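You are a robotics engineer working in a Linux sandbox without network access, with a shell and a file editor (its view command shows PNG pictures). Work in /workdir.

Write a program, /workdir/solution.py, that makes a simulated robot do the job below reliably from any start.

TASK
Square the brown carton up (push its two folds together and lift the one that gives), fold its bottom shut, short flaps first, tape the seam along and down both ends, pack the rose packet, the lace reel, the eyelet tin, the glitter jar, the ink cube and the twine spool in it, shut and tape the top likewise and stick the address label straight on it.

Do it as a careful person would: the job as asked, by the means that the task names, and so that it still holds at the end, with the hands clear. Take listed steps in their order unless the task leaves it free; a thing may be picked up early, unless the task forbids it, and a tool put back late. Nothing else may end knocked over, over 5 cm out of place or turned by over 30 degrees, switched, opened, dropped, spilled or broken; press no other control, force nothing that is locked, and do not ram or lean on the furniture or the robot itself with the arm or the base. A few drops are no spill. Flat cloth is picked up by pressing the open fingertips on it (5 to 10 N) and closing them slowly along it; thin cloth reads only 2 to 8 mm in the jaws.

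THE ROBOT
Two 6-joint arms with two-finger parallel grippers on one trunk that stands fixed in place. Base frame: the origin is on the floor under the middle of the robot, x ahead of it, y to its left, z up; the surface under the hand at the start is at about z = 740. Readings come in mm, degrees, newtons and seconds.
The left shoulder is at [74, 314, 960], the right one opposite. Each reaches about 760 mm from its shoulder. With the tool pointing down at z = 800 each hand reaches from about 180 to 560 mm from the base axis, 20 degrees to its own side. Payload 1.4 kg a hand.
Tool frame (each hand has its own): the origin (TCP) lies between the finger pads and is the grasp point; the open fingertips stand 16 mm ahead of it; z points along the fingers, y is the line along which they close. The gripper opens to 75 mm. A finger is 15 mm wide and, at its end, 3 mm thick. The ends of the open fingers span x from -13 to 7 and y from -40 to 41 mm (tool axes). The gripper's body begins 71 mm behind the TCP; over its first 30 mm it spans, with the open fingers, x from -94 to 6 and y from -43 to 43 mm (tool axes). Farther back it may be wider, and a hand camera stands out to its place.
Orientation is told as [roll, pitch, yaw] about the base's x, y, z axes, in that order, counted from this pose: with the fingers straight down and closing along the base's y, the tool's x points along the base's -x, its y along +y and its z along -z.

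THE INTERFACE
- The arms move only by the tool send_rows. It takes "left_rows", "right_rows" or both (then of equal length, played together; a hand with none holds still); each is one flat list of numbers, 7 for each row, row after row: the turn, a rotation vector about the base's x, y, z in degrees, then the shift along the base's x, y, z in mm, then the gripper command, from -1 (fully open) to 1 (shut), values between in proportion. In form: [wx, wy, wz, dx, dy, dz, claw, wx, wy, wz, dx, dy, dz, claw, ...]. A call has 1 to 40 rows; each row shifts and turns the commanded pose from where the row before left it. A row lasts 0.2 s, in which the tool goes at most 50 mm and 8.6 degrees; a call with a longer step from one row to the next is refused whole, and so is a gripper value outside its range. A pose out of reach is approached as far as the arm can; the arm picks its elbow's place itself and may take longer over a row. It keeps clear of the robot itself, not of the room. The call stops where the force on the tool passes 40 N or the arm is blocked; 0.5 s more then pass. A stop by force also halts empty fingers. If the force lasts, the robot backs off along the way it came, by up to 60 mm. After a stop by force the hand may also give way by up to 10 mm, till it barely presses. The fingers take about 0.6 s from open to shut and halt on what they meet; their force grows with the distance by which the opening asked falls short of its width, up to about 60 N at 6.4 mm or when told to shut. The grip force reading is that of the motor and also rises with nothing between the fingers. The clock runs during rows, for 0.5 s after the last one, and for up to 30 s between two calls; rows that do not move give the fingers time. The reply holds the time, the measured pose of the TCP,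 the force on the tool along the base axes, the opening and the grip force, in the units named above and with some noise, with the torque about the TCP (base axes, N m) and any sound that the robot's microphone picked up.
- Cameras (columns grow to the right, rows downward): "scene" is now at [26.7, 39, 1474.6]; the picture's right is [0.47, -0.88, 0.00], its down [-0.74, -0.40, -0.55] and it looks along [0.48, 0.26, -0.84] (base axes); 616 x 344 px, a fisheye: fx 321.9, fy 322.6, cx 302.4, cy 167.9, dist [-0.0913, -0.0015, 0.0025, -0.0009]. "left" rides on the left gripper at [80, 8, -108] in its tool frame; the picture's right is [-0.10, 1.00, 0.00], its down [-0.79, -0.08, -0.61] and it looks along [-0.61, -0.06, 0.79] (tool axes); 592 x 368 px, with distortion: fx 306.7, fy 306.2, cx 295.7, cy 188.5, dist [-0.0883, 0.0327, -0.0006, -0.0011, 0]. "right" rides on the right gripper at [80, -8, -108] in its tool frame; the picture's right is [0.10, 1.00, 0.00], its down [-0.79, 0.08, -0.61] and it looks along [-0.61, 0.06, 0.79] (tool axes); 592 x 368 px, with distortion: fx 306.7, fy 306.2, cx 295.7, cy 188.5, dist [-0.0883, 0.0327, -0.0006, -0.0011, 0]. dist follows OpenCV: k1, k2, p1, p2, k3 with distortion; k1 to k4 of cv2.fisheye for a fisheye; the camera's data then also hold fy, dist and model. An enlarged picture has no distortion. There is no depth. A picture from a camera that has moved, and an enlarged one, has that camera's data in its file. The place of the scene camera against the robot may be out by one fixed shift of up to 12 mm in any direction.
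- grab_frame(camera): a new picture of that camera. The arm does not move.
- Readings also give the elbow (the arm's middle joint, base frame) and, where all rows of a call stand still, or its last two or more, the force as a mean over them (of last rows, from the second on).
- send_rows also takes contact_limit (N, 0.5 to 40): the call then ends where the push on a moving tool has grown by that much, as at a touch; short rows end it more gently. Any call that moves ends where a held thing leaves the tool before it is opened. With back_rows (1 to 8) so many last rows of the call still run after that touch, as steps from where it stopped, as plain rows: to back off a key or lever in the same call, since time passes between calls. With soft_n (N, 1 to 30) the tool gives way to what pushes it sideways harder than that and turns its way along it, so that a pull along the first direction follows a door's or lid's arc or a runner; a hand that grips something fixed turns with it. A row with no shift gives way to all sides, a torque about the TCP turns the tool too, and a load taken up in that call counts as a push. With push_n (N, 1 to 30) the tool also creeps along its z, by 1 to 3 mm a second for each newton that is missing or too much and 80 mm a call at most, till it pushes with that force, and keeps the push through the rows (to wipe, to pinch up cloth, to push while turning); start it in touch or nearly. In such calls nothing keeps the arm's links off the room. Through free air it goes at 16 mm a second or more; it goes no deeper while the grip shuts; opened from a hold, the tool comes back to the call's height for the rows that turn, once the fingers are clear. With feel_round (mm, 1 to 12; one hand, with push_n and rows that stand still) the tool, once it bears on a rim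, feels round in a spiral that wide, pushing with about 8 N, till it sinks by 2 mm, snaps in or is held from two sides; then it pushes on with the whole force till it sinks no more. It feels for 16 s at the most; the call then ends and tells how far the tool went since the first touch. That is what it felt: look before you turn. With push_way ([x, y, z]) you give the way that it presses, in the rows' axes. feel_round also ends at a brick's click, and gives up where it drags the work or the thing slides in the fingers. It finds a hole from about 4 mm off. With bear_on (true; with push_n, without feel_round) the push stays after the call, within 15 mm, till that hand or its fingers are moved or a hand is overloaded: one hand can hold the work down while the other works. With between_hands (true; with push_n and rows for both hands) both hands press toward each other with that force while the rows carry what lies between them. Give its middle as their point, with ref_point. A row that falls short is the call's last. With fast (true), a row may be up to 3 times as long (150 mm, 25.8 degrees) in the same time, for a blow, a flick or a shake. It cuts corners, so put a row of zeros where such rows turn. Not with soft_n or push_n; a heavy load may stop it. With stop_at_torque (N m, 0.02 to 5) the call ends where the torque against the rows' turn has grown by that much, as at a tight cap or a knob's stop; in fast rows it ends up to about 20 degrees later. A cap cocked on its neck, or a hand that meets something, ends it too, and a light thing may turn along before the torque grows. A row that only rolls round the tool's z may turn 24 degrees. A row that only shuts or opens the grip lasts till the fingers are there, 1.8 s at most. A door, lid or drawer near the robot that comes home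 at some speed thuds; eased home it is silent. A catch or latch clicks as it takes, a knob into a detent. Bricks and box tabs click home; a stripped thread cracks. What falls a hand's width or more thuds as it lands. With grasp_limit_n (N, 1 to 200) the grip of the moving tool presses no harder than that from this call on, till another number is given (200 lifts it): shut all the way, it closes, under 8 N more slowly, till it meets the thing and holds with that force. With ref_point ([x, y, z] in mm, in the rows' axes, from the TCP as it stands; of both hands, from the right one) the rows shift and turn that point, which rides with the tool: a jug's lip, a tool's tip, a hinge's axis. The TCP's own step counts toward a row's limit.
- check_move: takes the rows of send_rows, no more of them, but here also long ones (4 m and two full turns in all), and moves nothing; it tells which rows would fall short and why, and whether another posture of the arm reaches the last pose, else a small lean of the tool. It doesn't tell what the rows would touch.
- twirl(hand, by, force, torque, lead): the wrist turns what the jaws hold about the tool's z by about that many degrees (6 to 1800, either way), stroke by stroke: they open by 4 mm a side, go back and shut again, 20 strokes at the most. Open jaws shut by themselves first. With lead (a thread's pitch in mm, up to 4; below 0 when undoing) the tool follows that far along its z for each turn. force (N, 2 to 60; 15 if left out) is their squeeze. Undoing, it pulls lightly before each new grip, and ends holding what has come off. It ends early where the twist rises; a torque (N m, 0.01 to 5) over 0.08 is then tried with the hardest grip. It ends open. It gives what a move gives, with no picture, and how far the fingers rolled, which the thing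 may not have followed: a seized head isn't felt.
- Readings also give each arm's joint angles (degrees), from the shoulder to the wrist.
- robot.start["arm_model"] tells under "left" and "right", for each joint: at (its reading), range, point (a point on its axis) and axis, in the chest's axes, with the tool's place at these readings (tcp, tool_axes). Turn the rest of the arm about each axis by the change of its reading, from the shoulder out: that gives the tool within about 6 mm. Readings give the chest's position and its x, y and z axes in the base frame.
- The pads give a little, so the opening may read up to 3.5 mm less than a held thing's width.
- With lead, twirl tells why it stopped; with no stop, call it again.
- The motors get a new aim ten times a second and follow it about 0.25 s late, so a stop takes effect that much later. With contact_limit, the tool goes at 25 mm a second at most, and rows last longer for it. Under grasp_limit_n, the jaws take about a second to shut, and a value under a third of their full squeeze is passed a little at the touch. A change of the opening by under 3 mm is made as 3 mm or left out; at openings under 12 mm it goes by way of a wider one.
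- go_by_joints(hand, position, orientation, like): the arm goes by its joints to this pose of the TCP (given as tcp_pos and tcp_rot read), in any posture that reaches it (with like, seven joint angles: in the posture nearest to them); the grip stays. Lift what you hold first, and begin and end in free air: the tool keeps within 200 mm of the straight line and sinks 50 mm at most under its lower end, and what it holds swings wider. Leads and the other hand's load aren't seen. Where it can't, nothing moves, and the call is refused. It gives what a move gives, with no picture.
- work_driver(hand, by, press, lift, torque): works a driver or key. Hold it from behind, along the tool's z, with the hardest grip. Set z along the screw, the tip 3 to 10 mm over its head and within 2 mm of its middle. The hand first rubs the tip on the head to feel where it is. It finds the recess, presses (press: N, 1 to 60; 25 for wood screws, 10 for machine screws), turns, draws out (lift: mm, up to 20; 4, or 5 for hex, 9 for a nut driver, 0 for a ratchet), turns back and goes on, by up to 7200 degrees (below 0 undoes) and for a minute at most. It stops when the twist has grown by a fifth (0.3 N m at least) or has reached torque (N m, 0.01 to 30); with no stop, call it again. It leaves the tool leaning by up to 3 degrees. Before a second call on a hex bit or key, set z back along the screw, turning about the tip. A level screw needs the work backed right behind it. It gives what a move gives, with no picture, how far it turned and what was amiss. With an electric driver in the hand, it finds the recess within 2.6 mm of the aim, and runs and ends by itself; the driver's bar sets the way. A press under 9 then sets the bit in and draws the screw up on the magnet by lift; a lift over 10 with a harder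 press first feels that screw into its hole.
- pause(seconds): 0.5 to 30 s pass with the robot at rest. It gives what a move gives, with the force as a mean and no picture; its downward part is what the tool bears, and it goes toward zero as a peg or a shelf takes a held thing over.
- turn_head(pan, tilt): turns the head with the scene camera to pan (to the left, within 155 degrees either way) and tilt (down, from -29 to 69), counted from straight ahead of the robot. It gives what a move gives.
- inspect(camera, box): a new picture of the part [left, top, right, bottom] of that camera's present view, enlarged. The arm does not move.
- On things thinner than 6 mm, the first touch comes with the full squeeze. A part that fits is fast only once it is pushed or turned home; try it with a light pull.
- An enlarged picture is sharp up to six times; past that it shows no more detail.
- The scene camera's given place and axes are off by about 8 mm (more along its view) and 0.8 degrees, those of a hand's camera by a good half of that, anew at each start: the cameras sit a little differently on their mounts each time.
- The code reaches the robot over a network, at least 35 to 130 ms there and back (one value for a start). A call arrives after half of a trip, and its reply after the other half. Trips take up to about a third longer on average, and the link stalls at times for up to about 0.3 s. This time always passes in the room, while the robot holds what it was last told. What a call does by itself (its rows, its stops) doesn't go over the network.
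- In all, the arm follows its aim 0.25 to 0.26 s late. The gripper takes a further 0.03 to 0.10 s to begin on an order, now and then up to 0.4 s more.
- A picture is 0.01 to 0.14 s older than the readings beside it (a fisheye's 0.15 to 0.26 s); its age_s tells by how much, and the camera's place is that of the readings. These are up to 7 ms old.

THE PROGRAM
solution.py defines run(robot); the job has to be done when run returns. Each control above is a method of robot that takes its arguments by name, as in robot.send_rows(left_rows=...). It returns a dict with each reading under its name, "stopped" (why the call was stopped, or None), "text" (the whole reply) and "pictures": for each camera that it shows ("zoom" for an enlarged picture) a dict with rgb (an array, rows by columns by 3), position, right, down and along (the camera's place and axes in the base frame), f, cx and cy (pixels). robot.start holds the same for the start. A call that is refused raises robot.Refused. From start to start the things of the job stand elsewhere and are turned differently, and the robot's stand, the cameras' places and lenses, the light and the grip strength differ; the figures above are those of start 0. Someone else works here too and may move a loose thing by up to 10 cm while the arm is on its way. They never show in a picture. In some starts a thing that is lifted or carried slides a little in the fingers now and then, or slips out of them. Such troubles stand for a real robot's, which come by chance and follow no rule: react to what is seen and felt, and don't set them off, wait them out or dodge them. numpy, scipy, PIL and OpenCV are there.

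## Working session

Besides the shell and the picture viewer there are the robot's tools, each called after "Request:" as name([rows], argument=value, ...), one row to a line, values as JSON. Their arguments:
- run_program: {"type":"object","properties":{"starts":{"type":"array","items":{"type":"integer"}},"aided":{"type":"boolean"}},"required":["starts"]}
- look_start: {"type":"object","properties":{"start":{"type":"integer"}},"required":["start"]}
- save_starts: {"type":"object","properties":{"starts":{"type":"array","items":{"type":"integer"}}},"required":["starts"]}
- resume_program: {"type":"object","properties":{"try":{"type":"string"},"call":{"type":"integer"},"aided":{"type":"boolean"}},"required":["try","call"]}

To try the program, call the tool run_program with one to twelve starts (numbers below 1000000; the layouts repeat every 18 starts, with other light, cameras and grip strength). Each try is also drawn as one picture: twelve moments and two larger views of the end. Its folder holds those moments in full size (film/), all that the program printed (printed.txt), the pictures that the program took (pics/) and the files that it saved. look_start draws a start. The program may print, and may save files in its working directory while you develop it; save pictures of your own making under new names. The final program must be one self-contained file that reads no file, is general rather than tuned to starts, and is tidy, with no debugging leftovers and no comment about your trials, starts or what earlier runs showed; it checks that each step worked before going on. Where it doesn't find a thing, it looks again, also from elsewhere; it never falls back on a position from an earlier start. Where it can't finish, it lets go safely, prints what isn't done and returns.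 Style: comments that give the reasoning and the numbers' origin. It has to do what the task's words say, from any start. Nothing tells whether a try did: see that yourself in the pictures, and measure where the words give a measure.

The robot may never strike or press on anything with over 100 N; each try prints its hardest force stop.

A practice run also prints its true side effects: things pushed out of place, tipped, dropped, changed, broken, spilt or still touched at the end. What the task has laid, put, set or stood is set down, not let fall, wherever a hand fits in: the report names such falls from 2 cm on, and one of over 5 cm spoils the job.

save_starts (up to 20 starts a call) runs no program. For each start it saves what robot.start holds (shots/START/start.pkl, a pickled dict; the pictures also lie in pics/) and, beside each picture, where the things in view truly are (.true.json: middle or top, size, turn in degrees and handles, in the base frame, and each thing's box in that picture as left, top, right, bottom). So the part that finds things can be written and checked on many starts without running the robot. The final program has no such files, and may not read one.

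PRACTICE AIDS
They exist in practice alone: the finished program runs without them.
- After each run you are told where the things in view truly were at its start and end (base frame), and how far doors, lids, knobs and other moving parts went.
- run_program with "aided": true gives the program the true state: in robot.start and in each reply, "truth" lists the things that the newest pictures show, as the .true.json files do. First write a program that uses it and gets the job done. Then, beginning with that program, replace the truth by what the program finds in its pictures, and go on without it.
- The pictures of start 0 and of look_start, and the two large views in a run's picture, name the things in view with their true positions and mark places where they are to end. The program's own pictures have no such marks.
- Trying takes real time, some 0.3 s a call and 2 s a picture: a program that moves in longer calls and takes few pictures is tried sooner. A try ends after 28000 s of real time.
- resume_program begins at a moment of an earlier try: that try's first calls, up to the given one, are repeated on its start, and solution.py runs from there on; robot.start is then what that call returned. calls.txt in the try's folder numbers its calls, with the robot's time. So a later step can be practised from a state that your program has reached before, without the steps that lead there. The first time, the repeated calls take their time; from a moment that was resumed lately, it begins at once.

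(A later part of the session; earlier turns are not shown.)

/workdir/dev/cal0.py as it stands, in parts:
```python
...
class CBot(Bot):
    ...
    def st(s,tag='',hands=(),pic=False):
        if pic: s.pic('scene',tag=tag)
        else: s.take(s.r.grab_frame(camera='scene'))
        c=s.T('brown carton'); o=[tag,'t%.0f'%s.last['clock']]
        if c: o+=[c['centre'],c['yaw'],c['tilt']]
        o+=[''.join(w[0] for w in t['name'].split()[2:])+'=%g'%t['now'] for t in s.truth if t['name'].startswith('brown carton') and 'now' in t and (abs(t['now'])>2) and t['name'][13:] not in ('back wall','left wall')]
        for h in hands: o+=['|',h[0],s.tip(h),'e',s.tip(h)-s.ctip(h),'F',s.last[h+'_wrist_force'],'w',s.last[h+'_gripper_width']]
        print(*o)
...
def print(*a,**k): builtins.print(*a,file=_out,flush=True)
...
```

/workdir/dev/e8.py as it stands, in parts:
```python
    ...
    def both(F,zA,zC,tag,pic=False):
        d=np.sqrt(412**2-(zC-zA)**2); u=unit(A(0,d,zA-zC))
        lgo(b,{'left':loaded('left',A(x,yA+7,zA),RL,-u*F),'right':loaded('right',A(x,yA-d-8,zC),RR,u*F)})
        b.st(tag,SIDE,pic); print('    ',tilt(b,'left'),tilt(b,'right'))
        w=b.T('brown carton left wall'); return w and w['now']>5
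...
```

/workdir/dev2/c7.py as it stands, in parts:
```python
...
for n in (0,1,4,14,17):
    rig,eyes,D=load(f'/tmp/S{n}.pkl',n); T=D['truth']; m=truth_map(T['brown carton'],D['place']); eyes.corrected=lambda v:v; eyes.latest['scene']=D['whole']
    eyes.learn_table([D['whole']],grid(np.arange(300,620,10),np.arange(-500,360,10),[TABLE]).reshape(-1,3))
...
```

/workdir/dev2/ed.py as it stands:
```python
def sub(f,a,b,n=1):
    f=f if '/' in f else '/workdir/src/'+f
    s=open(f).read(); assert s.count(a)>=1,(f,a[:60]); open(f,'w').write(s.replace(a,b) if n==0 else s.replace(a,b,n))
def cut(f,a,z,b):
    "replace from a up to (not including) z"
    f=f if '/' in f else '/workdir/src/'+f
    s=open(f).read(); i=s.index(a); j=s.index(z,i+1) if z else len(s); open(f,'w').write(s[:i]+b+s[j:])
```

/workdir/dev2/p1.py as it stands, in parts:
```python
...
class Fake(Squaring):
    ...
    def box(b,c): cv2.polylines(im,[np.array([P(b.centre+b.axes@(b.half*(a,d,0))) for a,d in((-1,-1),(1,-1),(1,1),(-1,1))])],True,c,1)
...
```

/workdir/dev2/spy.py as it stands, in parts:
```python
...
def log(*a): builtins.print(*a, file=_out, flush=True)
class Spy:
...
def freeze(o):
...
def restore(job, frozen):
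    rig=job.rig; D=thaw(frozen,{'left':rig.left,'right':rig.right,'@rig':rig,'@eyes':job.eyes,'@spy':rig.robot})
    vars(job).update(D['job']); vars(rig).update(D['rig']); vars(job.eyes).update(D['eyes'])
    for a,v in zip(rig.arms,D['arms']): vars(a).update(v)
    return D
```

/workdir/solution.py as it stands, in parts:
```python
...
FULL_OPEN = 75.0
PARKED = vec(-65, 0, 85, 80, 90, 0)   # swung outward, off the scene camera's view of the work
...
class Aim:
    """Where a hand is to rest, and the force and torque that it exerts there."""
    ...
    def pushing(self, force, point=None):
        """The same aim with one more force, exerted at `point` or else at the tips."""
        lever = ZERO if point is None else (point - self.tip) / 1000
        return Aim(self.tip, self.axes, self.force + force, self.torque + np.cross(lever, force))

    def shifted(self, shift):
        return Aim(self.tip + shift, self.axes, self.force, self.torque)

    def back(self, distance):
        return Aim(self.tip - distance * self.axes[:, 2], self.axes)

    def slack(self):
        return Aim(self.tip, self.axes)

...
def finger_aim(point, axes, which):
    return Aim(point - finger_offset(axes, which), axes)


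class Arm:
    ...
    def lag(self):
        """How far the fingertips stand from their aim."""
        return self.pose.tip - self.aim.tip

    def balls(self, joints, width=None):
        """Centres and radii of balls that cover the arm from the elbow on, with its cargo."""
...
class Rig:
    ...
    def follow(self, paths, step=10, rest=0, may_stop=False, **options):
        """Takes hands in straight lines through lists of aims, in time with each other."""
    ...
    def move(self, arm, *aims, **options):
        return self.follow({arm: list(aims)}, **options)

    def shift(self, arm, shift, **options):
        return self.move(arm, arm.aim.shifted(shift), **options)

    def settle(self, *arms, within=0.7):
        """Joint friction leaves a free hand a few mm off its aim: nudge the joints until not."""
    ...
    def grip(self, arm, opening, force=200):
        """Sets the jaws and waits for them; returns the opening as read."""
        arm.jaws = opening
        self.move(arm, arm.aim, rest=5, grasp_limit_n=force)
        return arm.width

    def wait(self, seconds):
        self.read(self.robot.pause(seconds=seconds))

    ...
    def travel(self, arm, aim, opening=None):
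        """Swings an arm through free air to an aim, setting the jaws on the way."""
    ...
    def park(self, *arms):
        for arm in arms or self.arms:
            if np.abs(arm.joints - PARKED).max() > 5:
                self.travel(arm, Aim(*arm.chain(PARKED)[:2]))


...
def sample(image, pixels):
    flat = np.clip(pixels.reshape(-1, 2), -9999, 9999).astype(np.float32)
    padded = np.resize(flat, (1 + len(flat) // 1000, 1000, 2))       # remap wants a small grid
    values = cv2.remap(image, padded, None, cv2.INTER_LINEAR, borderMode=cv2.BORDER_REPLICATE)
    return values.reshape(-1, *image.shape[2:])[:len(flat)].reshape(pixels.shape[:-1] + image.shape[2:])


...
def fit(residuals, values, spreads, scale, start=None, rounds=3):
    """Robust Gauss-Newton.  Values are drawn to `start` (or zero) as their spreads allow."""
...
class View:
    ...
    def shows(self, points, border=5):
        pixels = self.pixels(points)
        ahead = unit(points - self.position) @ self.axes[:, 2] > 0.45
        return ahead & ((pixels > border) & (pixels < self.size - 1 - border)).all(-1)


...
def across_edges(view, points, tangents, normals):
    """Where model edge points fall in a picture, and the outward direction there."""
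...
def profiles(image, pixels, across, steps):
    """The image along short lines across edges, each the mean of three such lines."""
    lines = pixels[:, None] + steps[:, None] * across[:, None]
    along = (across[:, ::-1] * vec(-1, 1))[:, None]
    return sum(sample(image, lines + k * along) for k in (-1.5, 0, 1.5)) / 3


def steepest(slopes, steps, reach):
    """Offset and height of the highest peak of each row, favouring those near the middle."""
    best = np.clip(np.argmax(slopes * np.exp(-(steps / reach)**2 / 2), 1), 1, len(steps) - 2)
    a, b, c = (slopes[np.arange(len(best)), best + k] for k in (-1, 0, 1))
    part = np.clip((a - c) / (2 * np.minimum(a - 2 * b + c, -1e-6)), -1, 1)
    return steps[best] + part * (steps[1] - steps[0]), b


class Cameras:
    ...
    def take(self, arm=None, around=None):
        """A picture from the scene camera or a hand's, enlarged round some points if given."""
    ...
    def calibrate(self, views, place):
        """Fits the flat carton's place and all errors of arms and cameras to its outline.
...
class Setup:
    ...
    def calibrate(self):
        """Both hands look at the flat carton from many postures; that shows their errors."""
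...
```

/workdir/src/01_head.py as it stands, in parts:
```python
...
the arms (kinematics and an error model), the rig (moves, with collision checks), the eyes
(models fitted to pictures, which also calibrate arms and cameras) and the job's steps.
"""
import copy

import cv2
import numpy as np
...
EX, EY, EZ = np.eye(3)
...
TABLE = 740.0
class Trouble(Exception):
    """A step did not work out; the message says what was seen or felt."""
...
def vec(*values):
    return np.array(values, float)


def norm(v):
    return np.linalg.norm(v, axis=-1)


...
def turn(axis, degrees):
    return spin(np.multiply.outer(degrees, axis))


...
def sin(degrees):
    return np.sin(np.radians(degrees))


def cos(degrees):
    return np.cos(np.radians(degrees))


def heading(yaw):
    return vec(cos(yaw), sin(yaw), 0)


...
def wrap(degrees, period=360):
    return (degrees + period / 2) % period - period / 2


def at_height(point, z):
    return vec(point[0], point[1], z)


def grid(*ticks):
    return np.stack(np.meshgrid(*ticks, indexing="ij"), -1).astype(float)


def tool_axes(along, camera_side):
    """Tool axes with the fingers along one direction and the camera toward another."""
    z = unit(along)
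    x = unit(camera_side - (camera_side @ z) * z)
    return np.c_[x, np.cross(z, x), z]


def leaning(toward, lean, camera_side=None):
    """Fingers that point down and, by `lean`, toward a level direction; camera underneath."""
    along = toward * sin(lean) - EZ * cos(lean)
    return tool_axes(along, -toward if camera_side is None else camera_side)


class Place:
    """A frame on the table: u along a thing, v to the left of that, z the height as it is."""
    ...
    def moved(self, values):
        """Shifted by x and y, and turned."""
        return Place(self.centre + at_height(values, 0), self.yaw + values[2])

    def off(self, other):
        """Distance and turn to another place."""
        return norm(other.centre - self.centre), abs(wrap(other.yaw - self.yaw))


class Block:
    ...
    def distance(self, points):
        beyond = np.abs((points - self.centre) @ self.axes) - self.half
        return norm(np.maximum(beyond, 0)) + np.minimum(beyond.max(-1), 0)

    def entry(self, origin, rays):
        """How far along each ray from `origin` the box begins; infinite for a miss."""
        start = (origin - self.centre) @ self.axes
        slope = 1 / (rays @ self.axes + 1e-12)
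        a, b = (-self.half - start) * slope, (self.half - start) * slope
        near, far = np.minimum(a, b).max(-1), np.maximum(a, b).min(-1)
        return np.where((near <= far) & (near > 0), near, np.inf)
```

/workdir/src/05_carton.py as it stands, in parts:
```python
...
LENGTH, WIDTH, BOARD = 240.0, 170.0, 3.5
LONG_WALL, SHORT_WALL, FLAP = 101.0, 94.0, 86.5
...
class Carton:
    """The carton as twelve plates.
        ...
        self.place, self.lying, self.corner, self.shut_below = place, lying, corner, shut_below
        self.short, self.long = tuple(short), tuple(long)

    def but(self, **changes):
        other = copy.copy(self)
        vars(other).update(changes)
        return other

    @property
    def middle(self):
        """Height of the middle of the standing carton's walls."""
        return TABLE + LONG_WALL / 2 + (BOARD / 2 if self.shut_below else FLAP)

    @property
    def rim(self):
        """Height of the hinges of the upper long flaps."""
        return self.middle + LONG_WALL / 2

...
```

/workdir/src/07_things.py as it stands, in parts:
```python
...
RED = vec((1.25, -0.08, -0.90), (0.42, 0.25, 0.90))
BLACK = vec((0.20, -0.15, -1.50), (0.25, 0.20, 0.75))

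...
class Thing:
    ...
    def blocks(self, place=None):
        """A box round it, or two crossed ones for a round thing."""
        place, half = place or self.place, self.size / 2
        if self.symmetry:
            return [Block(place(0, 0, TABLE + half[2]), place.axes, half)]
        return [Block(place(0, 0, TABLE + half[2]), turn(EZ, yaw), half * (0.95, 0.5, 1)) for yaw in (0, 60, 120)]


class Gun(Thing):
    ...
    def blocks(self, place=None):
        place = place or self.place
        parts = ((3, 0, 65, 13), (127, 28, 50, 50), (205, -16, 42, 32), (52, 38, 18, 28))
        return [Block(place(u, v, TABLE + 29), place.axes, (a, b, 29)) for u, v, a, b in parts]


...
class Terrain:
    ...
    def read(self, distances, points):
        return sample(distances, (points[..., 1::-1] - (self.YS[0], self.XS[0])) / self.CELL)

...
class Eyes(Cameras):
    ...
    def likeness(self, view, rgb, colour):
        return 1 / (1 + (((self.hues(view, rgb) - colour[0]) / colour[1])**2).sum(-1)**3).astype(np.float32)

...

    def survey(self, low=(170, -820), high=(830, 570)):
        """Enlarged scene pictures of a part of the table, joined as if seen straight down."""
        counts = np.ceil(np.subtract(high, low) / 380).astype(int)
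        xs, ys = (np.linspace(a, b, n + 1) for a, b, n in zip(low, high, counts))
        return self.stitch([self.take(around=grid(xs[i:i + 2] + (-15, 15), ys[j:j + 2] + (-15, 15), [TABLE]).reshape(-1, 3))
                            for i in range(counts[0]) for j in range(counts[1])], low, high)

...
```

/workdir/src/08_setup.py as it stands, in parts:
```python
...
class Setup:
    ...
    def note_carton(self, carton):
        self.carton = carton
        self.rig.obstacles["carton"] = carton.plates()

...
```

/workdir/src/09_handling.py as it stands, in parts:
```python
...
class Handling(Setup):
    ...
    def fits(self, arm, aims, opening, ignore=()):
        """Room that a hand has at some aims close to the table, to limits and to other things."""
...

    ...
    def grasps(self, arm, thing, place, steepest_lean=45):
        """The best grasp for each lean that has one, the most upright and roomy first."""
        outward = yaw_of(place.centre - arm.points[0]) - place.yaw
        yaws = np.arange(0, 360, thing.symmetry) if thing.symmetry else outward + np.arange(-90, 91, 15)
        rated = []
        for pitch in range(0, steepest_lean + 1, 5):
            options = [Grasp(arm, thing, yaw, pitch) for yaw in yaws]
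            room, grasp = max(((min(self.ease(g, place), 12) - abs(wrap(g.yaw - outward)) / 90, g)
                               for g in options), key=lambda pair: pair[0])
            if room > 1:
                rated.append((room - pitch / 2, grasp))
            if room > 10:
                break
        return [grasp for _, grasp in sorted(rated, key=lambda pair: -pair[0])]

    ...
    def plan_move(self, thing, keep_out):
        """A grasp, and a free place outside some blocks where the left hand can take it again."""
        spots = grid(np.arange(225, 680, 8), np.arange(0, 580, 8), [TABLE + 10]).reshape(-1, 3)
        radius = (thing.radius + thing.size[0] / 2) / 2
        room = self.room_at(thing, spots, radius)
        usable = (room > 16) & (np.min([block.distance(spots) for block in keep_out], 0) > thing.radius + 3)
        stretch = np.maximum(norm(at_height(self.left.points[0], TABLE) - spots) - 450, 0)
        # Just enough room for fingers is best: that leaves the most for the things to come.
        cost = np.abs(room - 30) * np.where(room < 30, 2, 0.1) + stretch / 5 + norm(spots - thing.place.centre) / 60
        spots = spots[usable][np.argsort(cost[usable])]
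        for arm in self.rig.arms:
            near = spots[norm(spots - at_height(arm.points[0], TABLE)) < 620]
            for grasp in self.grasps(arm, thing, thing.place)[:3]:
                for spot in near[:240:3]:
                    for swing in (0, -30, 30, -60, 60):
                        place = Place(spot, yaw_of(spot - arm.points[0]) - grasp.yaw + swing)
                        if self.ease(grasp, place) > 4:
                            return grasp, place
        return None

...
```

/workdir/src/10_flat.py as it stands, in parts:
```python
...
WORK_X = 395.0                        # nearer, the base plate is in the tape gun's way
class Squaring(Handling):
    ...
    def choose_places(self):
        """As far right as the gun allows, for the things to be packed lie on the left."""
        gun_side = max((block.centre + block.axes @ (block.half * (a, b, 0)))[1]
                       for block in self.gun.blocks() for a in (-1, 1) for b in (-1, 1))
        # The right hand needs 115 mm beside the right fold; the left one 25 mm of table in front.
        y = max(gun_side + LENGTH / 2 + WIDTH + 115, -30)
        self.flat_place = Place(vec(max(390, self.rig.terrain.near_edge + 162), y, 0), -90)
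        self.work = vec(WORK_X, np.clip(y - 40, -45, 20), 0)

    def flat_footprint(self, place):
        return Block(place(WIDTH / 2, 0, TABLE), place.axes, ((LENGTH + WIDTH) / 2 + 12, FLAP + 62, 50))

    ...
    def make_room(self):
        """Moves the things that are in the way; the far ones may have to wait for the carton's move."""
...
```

View /tmp/a.png

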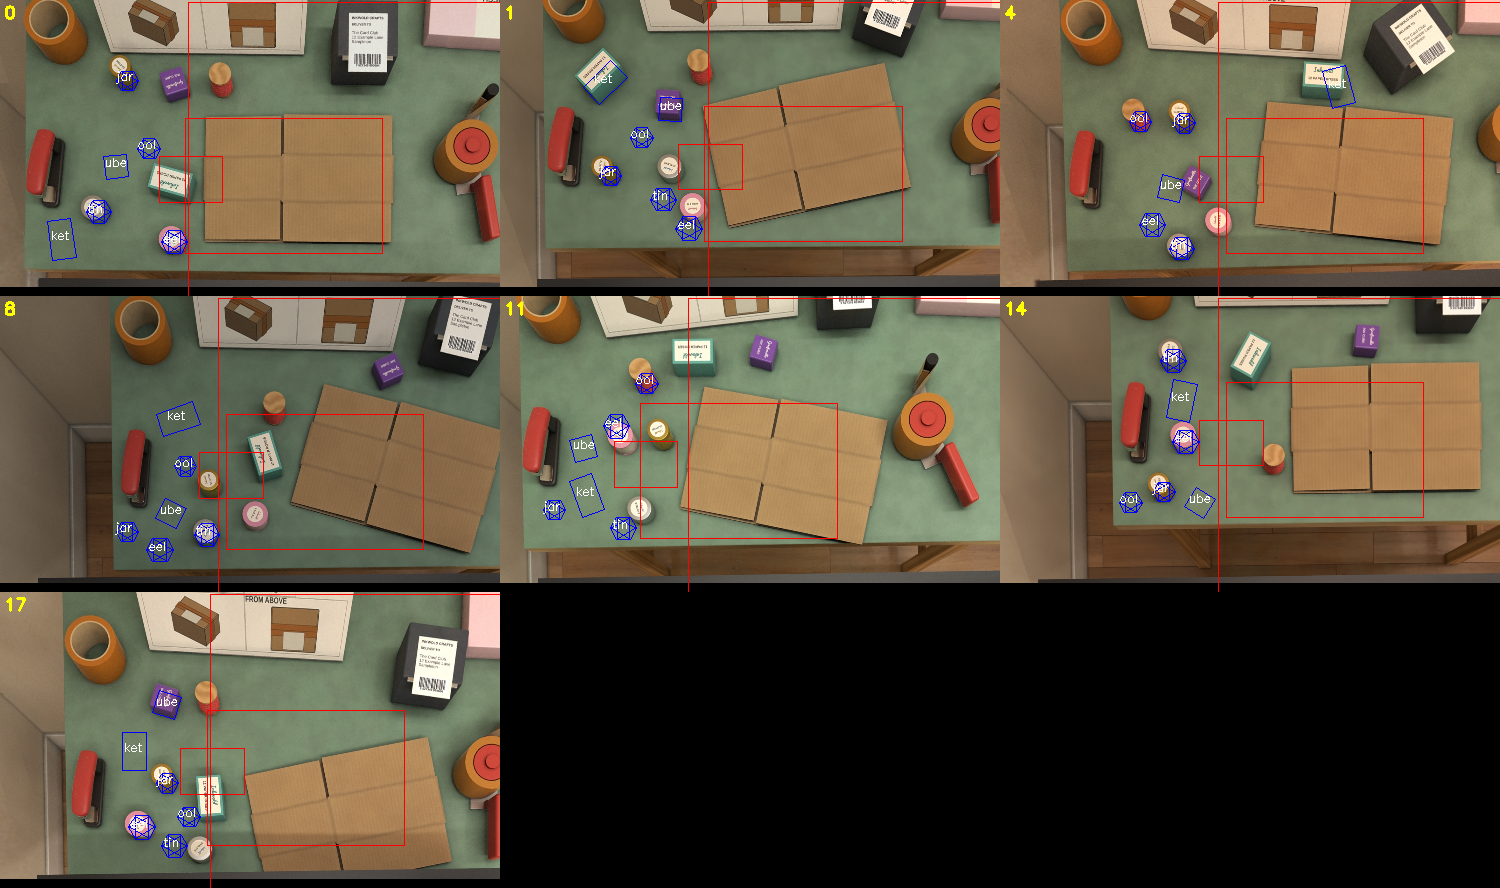

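```bash
cd /workdir/dev2; python3 - <<'E'
exec(open('/workdir/dev2/ed.py').read())
f='09_handling.py'
sub(f,"for pitch in range(0, steepest_lean + 1, 5):","for pitch in range(-10, steepest_lean + 1, 5):")
sub(f,'''rated.append((room - pitch / 2, grasp))
            if room > 10:
                break
''','''rated.append((room - abs(pitch) / 2, grasp))
''')
sub(f,"for grasp in self.grasps(arm, thing, thing.place)[:3]:","for grasp in self.grasps(arm, thing, thing.place):")
sub(f,"for spot in near[:240:3]:","for spot in near[:150:3]:")
f='10_flat.py'
cut(f,"        gun_side = max(","    def flat_footprint",'''        for y in range(-30, 101, 10):
            # The left hand needs 25 mm of table in front of the carton, the right one room beside it.
            place = Place(vec(max(390, self.rig.terrain.near_edge + 162), y, 0), -90)
            fold = np.array([place(LENGTH / 2 + WIDTH, v, TABLE + 10) for v in range(-140, 141, 20)])
            aims = [self.under_fold(place, 0, -15), self.under_fold(place, 18, 8, 52)]
            if (min(block.distance(fold).min() for block in self.gun.blocks()) > 15
                    and self.fits(self.right, aims, FULL_OPEN, ["carton"] + [item.name for item in self.items]) > 4):
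                break
        self.flat_place = place
        self.work = vec(WORK_X, np.clip(y - 40, -45, 20), 0)

''')
open('/workdir/src/'+f,'a').write('''
    def under_fold(self, place, angle, inward, lean=36):
        """The right hand's lower finger under the right fold, which has risen by `angle`."""
        point = place(LENGTH / 2 + WIDTH * cos(angle) - inward, -15, max(TABLE + 3, TABLE - 5 + WIDTH * sin(angle)))
        return finger_aim(point, leaning(-place.u, lean, -place.v), -1)

    def at_left_fold(self, place, u, lean, z=TABLE + 6):
        return Aim(place(u, -10, z), leaning(place.u, lean, -place.v))

    def on_top_wall(self, place, angle, lean, above=0):
        """The right hand astride the upper right corner, its upper finger on the top wall."""
        point = place(50, -5, TABLE + 6 + 172 * sin(angle) + above)
        return finger_aim(point, leaning(-place.u, lean, -place.v), 1)

    def table_error(self, arm, aim):
        """Presses an aim's lowest fingertip on the table; tells by how much the hand reads too high."""
        self.rig.move(arm, aim.pushing(-5 * EZ).shifted(-2 * EZ), step=3, rest=1)
        return float(np.clip(arm.lag[2] - 2, -3, 3))

    def open_tube(self):
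        """Pushing the folds together only jams a tube that lies dead flat, so the right fold is
        first lifted a little while the lower layer is pinned; then the push raises it."""
        rig, left, right = self.rig, self.left, self.right
        place = self.carton.place
        edge = -SHORT_WALL / 2 - FLAP                           # the long flap below sticks out 3.5 mm

        def pin(v, z):
            return finger_aim(place(35, v, z), leaning(place.v, 38, -place.u), -1)

        rig.travel(right, self.under_fold(place, 0, -15).shifted(70 * EZ), FULL_OPEN)
        rig.move(right, self.under_fold(place, 0, -15).shifted(3 * EZ), step=15)
        error = self.table_error(right, self.under_fold(place, 0, -15).shifted(-2 * EZ)) * EZ
        rig.move(right, self.under_fold(place, 0, -15).shifted(error + 2 * EZ), step=3)
        rig.travel(left, pin(edge - 12, TABLE + 75), FULL_OPEN)
        rig.move(left, pin(edge - 12, TABLE + 7.5), step=15)
        rig.settle(left)
        rig.move(left, pin(edge + 5, TABLE + 7.5), step=3)
        rig.move(left, pin(edge + 6, TABLE + 4).pushing(-14 * EZ), step=3)
        rig.move(right, self.under_fold(place, 0, -10).shifted(error))
        rig.settle(right)
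        rig.move(right, *[self.under_fold(place, *at).shifted(error) for at in ((0, 5), (6, 8), (18, 8))], step=4)
        rig.move(right, self.under_fold(place, 18, 8, 52), step=6)
        self.mark("primed")
        rig.move(left, pin(edge + 6, TABLE + 8), pin(edge - 4, TABLE + 18), step=3)
        rig.move(left, pin(edge - 10, TABLE + 90), step=25)
        self.note_carton(self.carton.but(corner=15))
        rig.travel(left, self.at_left_fold(place, -138, 25, TABLE + 100), 0)
        rig.move(left, self.at_left_fold(place, -138, 25, TABLE + 4), step=12)
        stop = self.at_left_fold(place, -126, 25, TABLE + 1)
        rig.move(left, stop.shifted(2 * EZ), stop.pushing(-7 * EZ), step=4)
        self.mark("stop")
        rig.move(right, *[self.under_fold(place, angle, 20, 52) for angle in (22, 30, 45, 60)], step=6)
        rig.follow({right: [self.under_fold(place, angle, 20, 52) for angle in (75, 90)],
                    left: [self.at_left_fold(place, -124, lean) for lean in (30, 36)]}, step=6)
        self.mark("square")

    def over_bend(self):
        """Let go at 90 degrees, the tube falls back to 30.  Bent to its limit of 135, it keeps 90."""
        rig, left, right = self.rig, self.left, self.right
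        place = self.carton.place
        stages = ((91, 38, 3), (100, 45, 2), (110, 52, 0), (120, 58, -2))    # corner, left lean, right height
        rig.follow({right: [self.on_top_wall(place, angle, 12, above) for angle, _, above in stages],
                    left: [self.at_left_fold(place, -122 - 172 * cos(angle), lean) for angle, lean, _ in stages]}, step=6)
        self.mark("bent")
        rig.shift(left, -30 * place.u + 8 * EZ, step=6)
        rig.move(left, self.at_left_fold(place, -150, 58, TABLE + 70), self.at_left_fold(place, -250, 30, TABLE + 180), step=25)
        rig.move(right, self.on_top_wall(place, 128, 10), self.on_top_wall(place, 135, 8).pushing(-10 * EZ), step=5)
        rig.wait(12)
        self.mark("held")
        rig.move(right, *[self.on_top_wall(place, angle, 5) for angle in (130, 115, 90)], step=6)
        rig.shift(right, 30 * EZ + 15 * place.u, step=6)
        rig.move(right, Aim(right.aim.tip + 130 * place.u, leaning(place.v, 20)), step=25)
        self.note_carton(self.carton.but(place=Place(place(80, 0, 0), place.yaw), corner=93))

    def see_carton(self, expected, loose=(), park=True):
        """Locates the carton with the scene camera; `loose` names the angles that are in doubt."""
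        if park:
            self.rig.park()
        corners = np.array([plate.centre + plate.axes @ (plate.half * (a, b, 0))
                            for plate in expected.plates() for a in (-1, 1) for b in (-1, 1)])
        for margin, reach in ((35, 20), (130, 115)):
            self.eyes.latest.pop("scene", None) if margin > 50 else None
            view = self.eyes.take(around=np.r_[corners + margin * (EX + EY), corners - margin * (EX + EY)])
            carton = self.eyes.fit_carton(view, expected, loose, reach)
            if carton:
                self.note_carton(carton)
                if margin < 50:
                    return carton
                return self.see_carton(carton, loose, False)
        raise Trouble("the carton does not look as it should")

    def mark(self, word):
        pass
''')
f='07_things.py'
sub(f,"    def survey(self, low",'''    def contour(self, view, carton):
        """The carton's outline in a view: plate numbers, points in the plates' frames, and for each
        the way along the edge and the way out.  Only points that nothing hides or backs are kept."""
        plates, rows = carton.plates(), []
        for number, plate in enumerate(plates):
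            eye = (view.position - plate.centre) @ plate.axes
            for along, out, side, face in itertools.product((0, 1), (0, 1), (-1, 1), (-1, 1)):
                if along != out and (eye[out] * side > plate.half[out]) != (eye[2] * face > plate.half[2]):
                    count = int(plate.half[along] / 4)
                    points = np.zeros((count, 3)) + plate.half * (side * np.eye(3)[out] + face * EZ)
                    points[:, along] = np.linspace(4 - plate.half[along], plate.half[along] - 4, count)
                    rows += [np.r_[number, point, np.eye(3)[along], side * np.eye(3)[out] + face * EZ] for point in points]
        rows = np.array(rows)
        points, tangents, normals = on_plates(plates, rows)
        pixels, across = across_edges(view, points, tangents, 0.3 * normals)
        rays = view.rays(pixels + 2 * across)
        clear = np.isinf([plate.entry(view.position, view.rays(pixels + k * across)) for plate in plates for k in (2, 7)]).all(0)
        for arm in self.rig.arms:
            centres, radii = arm.balls(arm.joints)
            clear &= (norm(np.cross(rays[:, None], centres - view.position)) > radii + 6).all(1)
        return rows[clear & view.shows(points, 8)]

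    def fit_carton(self, view, carton, loose, reach):
        """Shifts, turns and bends the carton's model onto its outline; None if it will not fit."""
        board = cv2.GaussianBlur(self.likeness(view, cv2.GaussianBlur(view.rgb, (0, 0), 0.8), BOARD_COLOUR), (0, 0), 0.8)

        def outline(model, rows):
            points, tangents, normals = on_plates(model.plates(), rows)
            return across_edges(view, points, tangents, 0.3 * normals)

        rows = self.contour(view, carton)
        points, across = on_plates(carton.plates(), rows)[0], outline(carton, rows)[1]
        shifts = grid(*[np.arange(-reach, reach + 1, 5)] * 2, [0]).reshape(-1, 1, 3)
        best = (-1, None)
        for twist in np.arange(-1, 1.01, 0.2) * min(reach / 2, 30):
            pixels = view.pixels(carton.place.centre + (points - carton.place.centre) @ turn(EZ, twist).T + shifts)
            scores = (sample(board, pixels - 7 * across) * (1 - sample(board, pixels + 7 * across))).sum(1)
            if scores.max() > best[0]:
                best = scores.max(), carton.but(place=carton.place.moved((*shifts[scores.argmax(), 0, :2], twist)))
        carton, values = best[1], np.zeros(8)
        spreads = vec(15, 15, 5, *[15 if name in loose else 1 for name in ("corner", "short", "short", "long", "long")])
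        for pixel_reach in (25, 16, 9, 5, 3):
            rows = self.contour(view, carton.varied(values))
            pixels, across = outline(carton.varied(values), rows)
            steps = np.arange(-pixel_reach - 2, pixel_reach + 2.1, 0.5)
            offsets, heights = steepest(-np.gradient(profiles(board, pixels, across, steps), 0.5, axis=1), steps, pixel_reach)
            good = (heights > 0.12) & (np.abs(offsets) < pixel_reach)
            if good.sum() < 20:
                return None
            found = (pixels + offsets[:, None] * across)[good]
            values = fit(lambda v: ((view.pixels(on_plates(carton.varied(v).plates(), rows[good])[0]) - found) * across[good]).sum(1),
                         values, spreads, pixel_reach / 2.5, rounds=2)
        self.score, self.seen = good.mean(), (view, pixels, good)
        return carton.varied(values) if good.mean() > 0.6 else None

    def survey(self, low''')
sub(f,"BLACK = vec(","BOARD_COLOUR = vec((0.42, 0.21, -0.50), (0.20, 0.19, 3.00))\nBLACK = vec(")
sub('01_head.py',"import copy\n","import copy\nimport itertools\n")
f='05_carton.py'
sub(f,'''    @property
    def middle''','''    def varied(self, values):
        """Changed in x, y, yaw, the corner, the two short flaps and the two long ones."""
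        return self.but(place=self.place.moved(values), corner=self.corner + values[3],
                        short=tuple(self.short + values[4:6]), long=tuple(self.long + values[6:8]))

    @property
    def middle''')
open('/workdir/src/'+f,'a').write('''

def on_plates(plates, rows):
    """Rows of plate number, point, tangent and normal, taken from the plates' frames to the base's."""
    numbers = rows[:, 0].astype(int)
    axes = np.array([plate.axes for plate in plates])[numbers]
    points, tangents, normals = np.einsum("nij,nkj->kni", axes, rows[:, 1:].reshape(-1, 3, 3))
    return points + np.array([plate.centre for plate in plates])[numbers], tangents, normals
''')
E
cat > ../src/11_fold.py <<'E'


# ------------------------------------------------------------- standing up, folding flaps

PINCH = 20                            # N on the board


class Folding(Squaring):
    """Stands the carton up, turns it and folds its upper flaps.

    A hand can only push a flap sideways, for the far flap is out of reach from behind.  So the
    short flaps are folded with the carton crosswise, and the long ones after a quarter turn.
    """

    def pinch(self, aim, depth):
        """Takes a flap with the left hand."""
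        rig, arm = self.rig, self.left
        rig.travel(arm, aim.back(depth), 48)
        rig.move(arm, aim.back(depth / 2))
        rig.settle(arm, within=1.5)
        rig.move(arm, aim)
        if not 1.5 < rig.grip(arm, 0, PINCH) < 6:
            self.unpinch(depth)
            raise Trouble("the fingers missed the carton's flap")

    def unpinch(self, depth):
        self.rig.grip(self.left, 45)
        self.rig.move(self.left, self.left.aim.back(depth))

    def stand_up(self):
        """Lifts the lying tube by its upper bottom flap and sets it on end, bottom up."""
        place, corner = self.carton.place, self.carton.corner
        middle = place(WIDTH / 2 * cos(corner), 0, TABLE + BOARD + WIDTH / 2)
        tip = place(20 + WIDTH * cos(corner), -107, TABLE + WIDTH * sin(corner) + 1.5 * BOARD)
        flat = tool_axes(place.v * cos(38) + place.u * sin(38), -place.u)      # in the flap's plane

        def carrying(tipped, share, lift):
            rotation = turn(EZ, share * (-90 - place.yaw)) @ turn(-place.u, tipped)
            height = TABLE + (LONG_WALL / 2 + FLAP) * sin(tipped) + (WIDTH / 2 + BOARD) * cos(tipped) + lift
            centre = at_height(middle + share * (self.work - middle), height)
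            return Aim(centre + rotation @ (tip - middle), rotation @ flat).pushing(1.1 * EZ, centre)

        # The hand cannot lie level here, so closing the fingers tips the tube by 12 degrees.
        self.pinch(Aim(tip, turn(-place.u, 12) @ flat), 60)
        self.mark("pinched")
        stages = ((12, 0, 8), (25, 0.3, 18), (45, 0.7, 30), (65, 1, 30), (85, 1, 30), (90, 1, 20))
        self.rig.move(self.left, *[carrying(*stage) for stage in stages], step=12)
        self.rig.move(self.left, carrying(90, 1, 1).slack(), step=4)
        self.unpinch(60)
        self.note_carton(Carton(Place(self.work, -90), corner=corner))

    def on_flap(self, outward, hinge, radius, angle, lean, camera_side, force, away=0):
        """A shut hand on a flap that is folded in by `angle`, `radius` from its hinge."""
        along, normal = EZ * cos(angle) - outward * sin(angle), outward * cos(angle) + EZ * sin(angle)
        tip = hinge + radius * along + (4 + away) * normal
        return Aim(tip, leaning(-outward, lean, camera_side)).pushing(-force * normal)

    def on_shorts(self, angles, away=0):
        carton, paths = self.carton, {}
        for arm in self.rig.arms:
            outward = carton.place.u * arm.side * np.sign(carton.place.u[1])
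            hinge = carton.place(0, 0, carton.middle + SHORT_WALL / 2) + outward * (LENGTH + BOARD) / 2
            # The hand rights itself to stay off the rim, but leans enough to clear the other hand.
            paths[arm] = [self.on_flap(outward, hinge, 62, angle, np.interp(angle, (0, 90, 130, 150, 170), (55, 35, 30, 22, 12)),
                                       outward, 0 if away else np.interp(angle, (0, 60), (0, 3.5)),
                                       away + np.interp(angle, (100, 140), (0, 3))) for angle in angles]
        return paths

    def fold_shorts(self, deepest=158):
        """A crease keeps about 0.6 of the angle it was held at, so the flaps go far into the box."""
        rig = self.rig
        for arm, (aim,) in self.on_shorts([0], 40).items():
            rig.travel(arm, aim, 0)
        rig.follow(self.on_shorts([0, 15, 30, 45, 60, 75, 90, 105, 120, 135, 147, deepest]), step=7)
        rig.wait(10)
        self.mark("shorts")
        rig.follow(self.on_shorts([147, 135, 120, 105, 90]), step=10)
        rig.follow(self.on_shorts([80, 60], 25), step=12)
        self.note_carton(self.carton.but(short=(92, 92)))

    def quarter_turn(self, sense, lift):
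        """Turns the carton by the long flap that is on the far side when it stands crosswise."""
        old = self.carton.place
        start = Place(old.centre, (90 if sense > 0 else 180) + wrap(old.yaw - (90 if sense > 0 else 180), 180))
        end = Place(self.work, 180 if sense > 0 else 90)

        def holding(share, up):
            place = Place(start.centre + share * (end.centre - start.centre), start.yaw + share * (end.yaw - start.yaw))
            return Aim(place(20, -(WIDTH + BOARD) / 2, self.carton.rim + FLAP - 24 + up), leaning(-place.u, 50))

        self.pinch(holding(0, 0), 75)
        self.rig.move(self.left, *[holding(share, lift) for share in np.linspace(0, 1, 7)], step=12)
        self.rig.move(self.left, holding(1, 0), step=4)
        self.unpinch(65)
        self.note_carton(self.carton.but(place=Place(end.centre, old.yaw + end.yaw - start.yaw)))

    def seam(self):
        """The carton's place with u pointing away from the robot."""
        return Place(self.carton.place.centre, wrap(self.carton.place.yaw, 180))

    def on_longs(self, angles, away=0):
        place, paths = self.seam(), {}
        for arm in self.rig.arms:
            outward = place.v * arm.side
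            hinge = place(0, arm.side * (WIDTH + BOARD) / 2, self.carton.rim)
            paths[arm] = [self.on_flap(outward, hinge, 55, angle, np.interp(angle, (0, 90), (55, 40)), -place.u,
                                       0 if away else np.interp(angle, (0, 60, 80, 90), (0, 4, 6, 10)), away) for angle in angles]
        return paths

    def astride(self, across, above, force=0):
        """The left hand with one open finger on each long flap, near the robot's end of the seam."""
        place = self.seam()
        axes = leaning(heading(place.yaw - 35), 35)
        return Aim(place(-70, across, self.carton.top + 3 + above) + 3 * axes[:, 0], axes).pushing(-force * EZ)

    def fold_longs(self):
        """The long flaps spring back, so the left hand ends up holding both."""
        rig, left, right = self.rig, self.left, self.right
        for arm, (aim,) in self.on_longs([0], 40).items():
            rig.travel(arm, aim, 0)
        rig.follow(self.on_longs([0, 15, 30, 45, 60, 70, 80, 90]), step=6, rest=2)
        self.mark("longs")
        if max(arm.lag[2] for arm in rig.arms) > 7:
            rig.follow(self.on_longs([70, 45, 20], 15))
            raise Trouble("the long flaps jam on the short ones")
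        rig.wait(3)
        rig.move(left, *self.on_longs([75, 60])[left], *self.on_longs([50], 35)[left], step=10)
        left.jaws = FULL_OPEN
        rig.move(left, self.astride(8, 80), step=20)
        rig.move(left, self.astride(8, 35), self.astride(0, 1), self.astride(0, 0, 14), step=5, rest=1)
        self.mark("astride")
        self.note_carton(self.carton.but(long=(90, 90), short=(90, 90)))
        rig.move(right, right.aim.slack().shifted(25 * EZ - 10 * self.seam().v), step=6)
        rig.shift(right, 40 * EZ - 120 * self.seam().v, step=25)
E
cat > stage.py <<'E'
ABBR=lambda n:''.join(w[0] for w in n.split()[2:])
class Dev(TOP):
    pics=0
    def mark(s,word):
        spy=s.rig.robot
        if not spy.truth: log('  @',word,spy.n); return
        r=spy.grab_frame(camera='scene'); cv2.imwrite(f'm{spy.n:03d}_{word}.png',r['pictures']['scene']['rgb'][...,::-1]); c=spy.now.get('brown carton')
        log('  @',word,spy.n,'t%.0f'%spy.clock,*((c['centre'],c['yaw'],c['tilt']) if c else ()),*['%s=%g'%(ABBR(k),t['now']) for k,t in spy.now.items() if k.startswith('brown carton') and 'now' in t and abs(t['now'])>2 and k[13:]!='back wall'],
            *[f'| {a.name[0]} {a.lag} F{vec(*s.rig.reply[a.name+"_wrist_force"]).round()} w{a.width}' for a in s.rig.arms if np.abs(a.joints-PARKED).max()>6])
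    def see_carton(s,expected,*a,**k):
        try: c=super().see_carton(expected,*a,**k)
        finally:
            if hasattr(s.eyes,'seen'):
                v,px,good=s.eyes.seen; im=v.rgb.copy()
                for p,g in zip(px,good): cv2.circle(im,(int(p[0]+.5),int(p[1]+.5)),1,(0,255,255) if g else (255,0,0),-1)
                cv2.imwrite(f'c{s.rig.robot.n:03d}.png',im[...,::-1]); pickle.dump(freeze(dict(view=v,expected=expected,a=a,hues=s.eyes.table_hues,q=[x.reading for x in s.rig.arms])),open(f'c{s.rig.robot.n:03d}.pkl','wb')); del s.eyes.seen
        log('  see',s.rig.robot.n,c.place.centre[:2],'%.1f corner %.1f'%(c.place.yaw,c.corner),vec(*c.short),vec(*c.long),'score %.2f'%s.eyes.score,'off %.0f %.0f'%expected.place.off(c.place)); s.mark('seen'); return c
    def pick(s,g):
        ok=super().pick(g); log('  pick',g.thing.name,g.arm.name,g.pitch,ok,g.arm.width,'score %.2f'%s.eyes.score,s.rig.robot.n); return ok
    def put(s,g,p): super().put(g,p); log('  put',p.centre[:2])
    def drag(s,arm,a,b,*k): log('  drag',a.centre[:2],round(a.yaw,1),b.centre[:2],round(b.yaw,1),k); super().drag(arm,a,b,*k)
def checkpoint(job,name):
    drop=lambda d,*k:{a:b for a,b in d.items() if a not in k}
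    e=drop(vars(job.eyes),'seen'); e['latest']={}
    S=dict(job=drop(vars(job),'views','view'),rig=drop(vars(job.rig),'reply'),eyes=e,arms=[vars(a) for a in job.rig.arms],n=job.rig.robot.n,name=name,truth=job.rig.robot.truth)
    pickle.dump(freeze(S),open(f'k_{name}.pkl','wb')); log('==',name,'call',S['n'],'t%.0f'%job.rig.robot.clock)
def play(robot,stages):
    spy=Spy(robot); job=Dev(spy); t0=time.time(); first=0
    if STATE:
        import zlib; D=restore(job,pickle.loads(zlib.decompress(base64.b64decode(STATE)))); spy.n=D['n']; first=[k for k,_ in stages].index(D['name'])+1 if D['name'] in dict(stages) else 0
    try:
        for name,f in stages[first:]:
            f(job); checkpoint(job,name)
            if name==LAST: break
    except Exception: log(traceback.format_exc()[-900:]); job.mark('fail'); checkpoint(job,'fail')
    log('real %.0f'%(time.time()-t0))
E
cat > mk.py <<'E'
#!/usr/bin/env python3
"mk.py STAGES.py [last] [run checkpoint]: joins src and the harness into solution.py"
import sys,glob,base64,zlib,re,pickle,py_compile
a=sys.argv[1:]; src=''.join(open(f).read() for f in sorted(glob.glob('/workdir/src/[0-9]*.py')))
top=re.findall(r'^class (\w+)',src,re.M)[-1]; state=''
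if len(a)>3:
    raw=open(f'/workdir/runs/{a[2]}/k_{a[3]}.pkl','rb').read(); state=base64.b64encode(zlib.compress(raw)).decode(); print('resume',a[2],'call',dict(pickle.loads(raw)[1])['n'])
d='/workdir/dev2/'
open('/workdir/solution.py','w').write(src+open(d+'spy.py').read()+f'TOP={top}\nLAST={a[1] if len(a)>1 else None!r}\nSTATE={state!r}\n'+open(d+'stage.py').read()+open(d+a[0]).read())
py_compile.compile('/workdir/solution.py',doraise=True)
E
chmod +x mk.py; cat > s1.py <<'E'
def run(robot):
    play(robot,[('cal',lambda j:j.calibrate()),('survey',lambda j:j.survey()),('room',lambda j:j.make_room()),('open',lambda j:j.open_tube()),('bend',lambda j:j.over_bend()),
     ('seeL',lambda j:j.see_carton(j.carton,['corner'])),('stand',lambda j:j.stand_up()),('seeS',lambda j:j.see_carton(j.carton,['corner'])),('shorts',lambda j:j.fold_shorts()),
     ('seeT',lambda j:j.see_carton(j.carton,['short'])),('turn',lambda j:j.quarter_turn(1,16)),('seeU',lambda j:j.see_carton(j.carton)),('longs',lambda j:j.fold_longs())])
E
python3 p1.py 0 1 4 8 11 14 17; ./mk.py s1.py longs
```

```text
0 [390.  30.] -10.0 ool:l30 ket:l0 DRAGr20(14,1) 2s ket[0] eel[0] tin[0] ube[-10] jar[25] ool[0]
1 [418. -10.] -45.0 DRAGr20(44,12) 2s ket[25] eel[0] tin[0] ube[0] jar[0] ool[30]
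4 [390. -30.] -45.0 DRAGr40(51,67) ket:r35 eel:l0 ube:l0 DRAGr20(70,6) 2s ket[0] eel[0] tin[0] ube[0] jar[0] ool[0]
8 [390. -30.] -45.0 ube:r25 ool:l25 ket:l0 eel:l0 jar:l0 DRAGr20(166,16) 3s ket[0] eel[0] tin[0] ube[5] jar[0] ool[0]
11 [414. 100.] 20.0 ube:l45 DRAGl40(32,77) ket:l35 jar:l0 DRAGr20(47,12) 3s ket[10] eel[0] tin[0] ube[0] jar[0] ool[20]
14 [462. -30.] -45.0 ube:r40 ool:l0 ket:l40 DRAGr20(136,1) 2s ket[15] eel[0] tin[35] ube[0] jar[0] ool[0]
17 [390. -10.] -45.0 ket:l0 DRAGr20(127,11) 2s ket[0] eel[0] tin[-5] ube[0] jar[0] ool[15]
```

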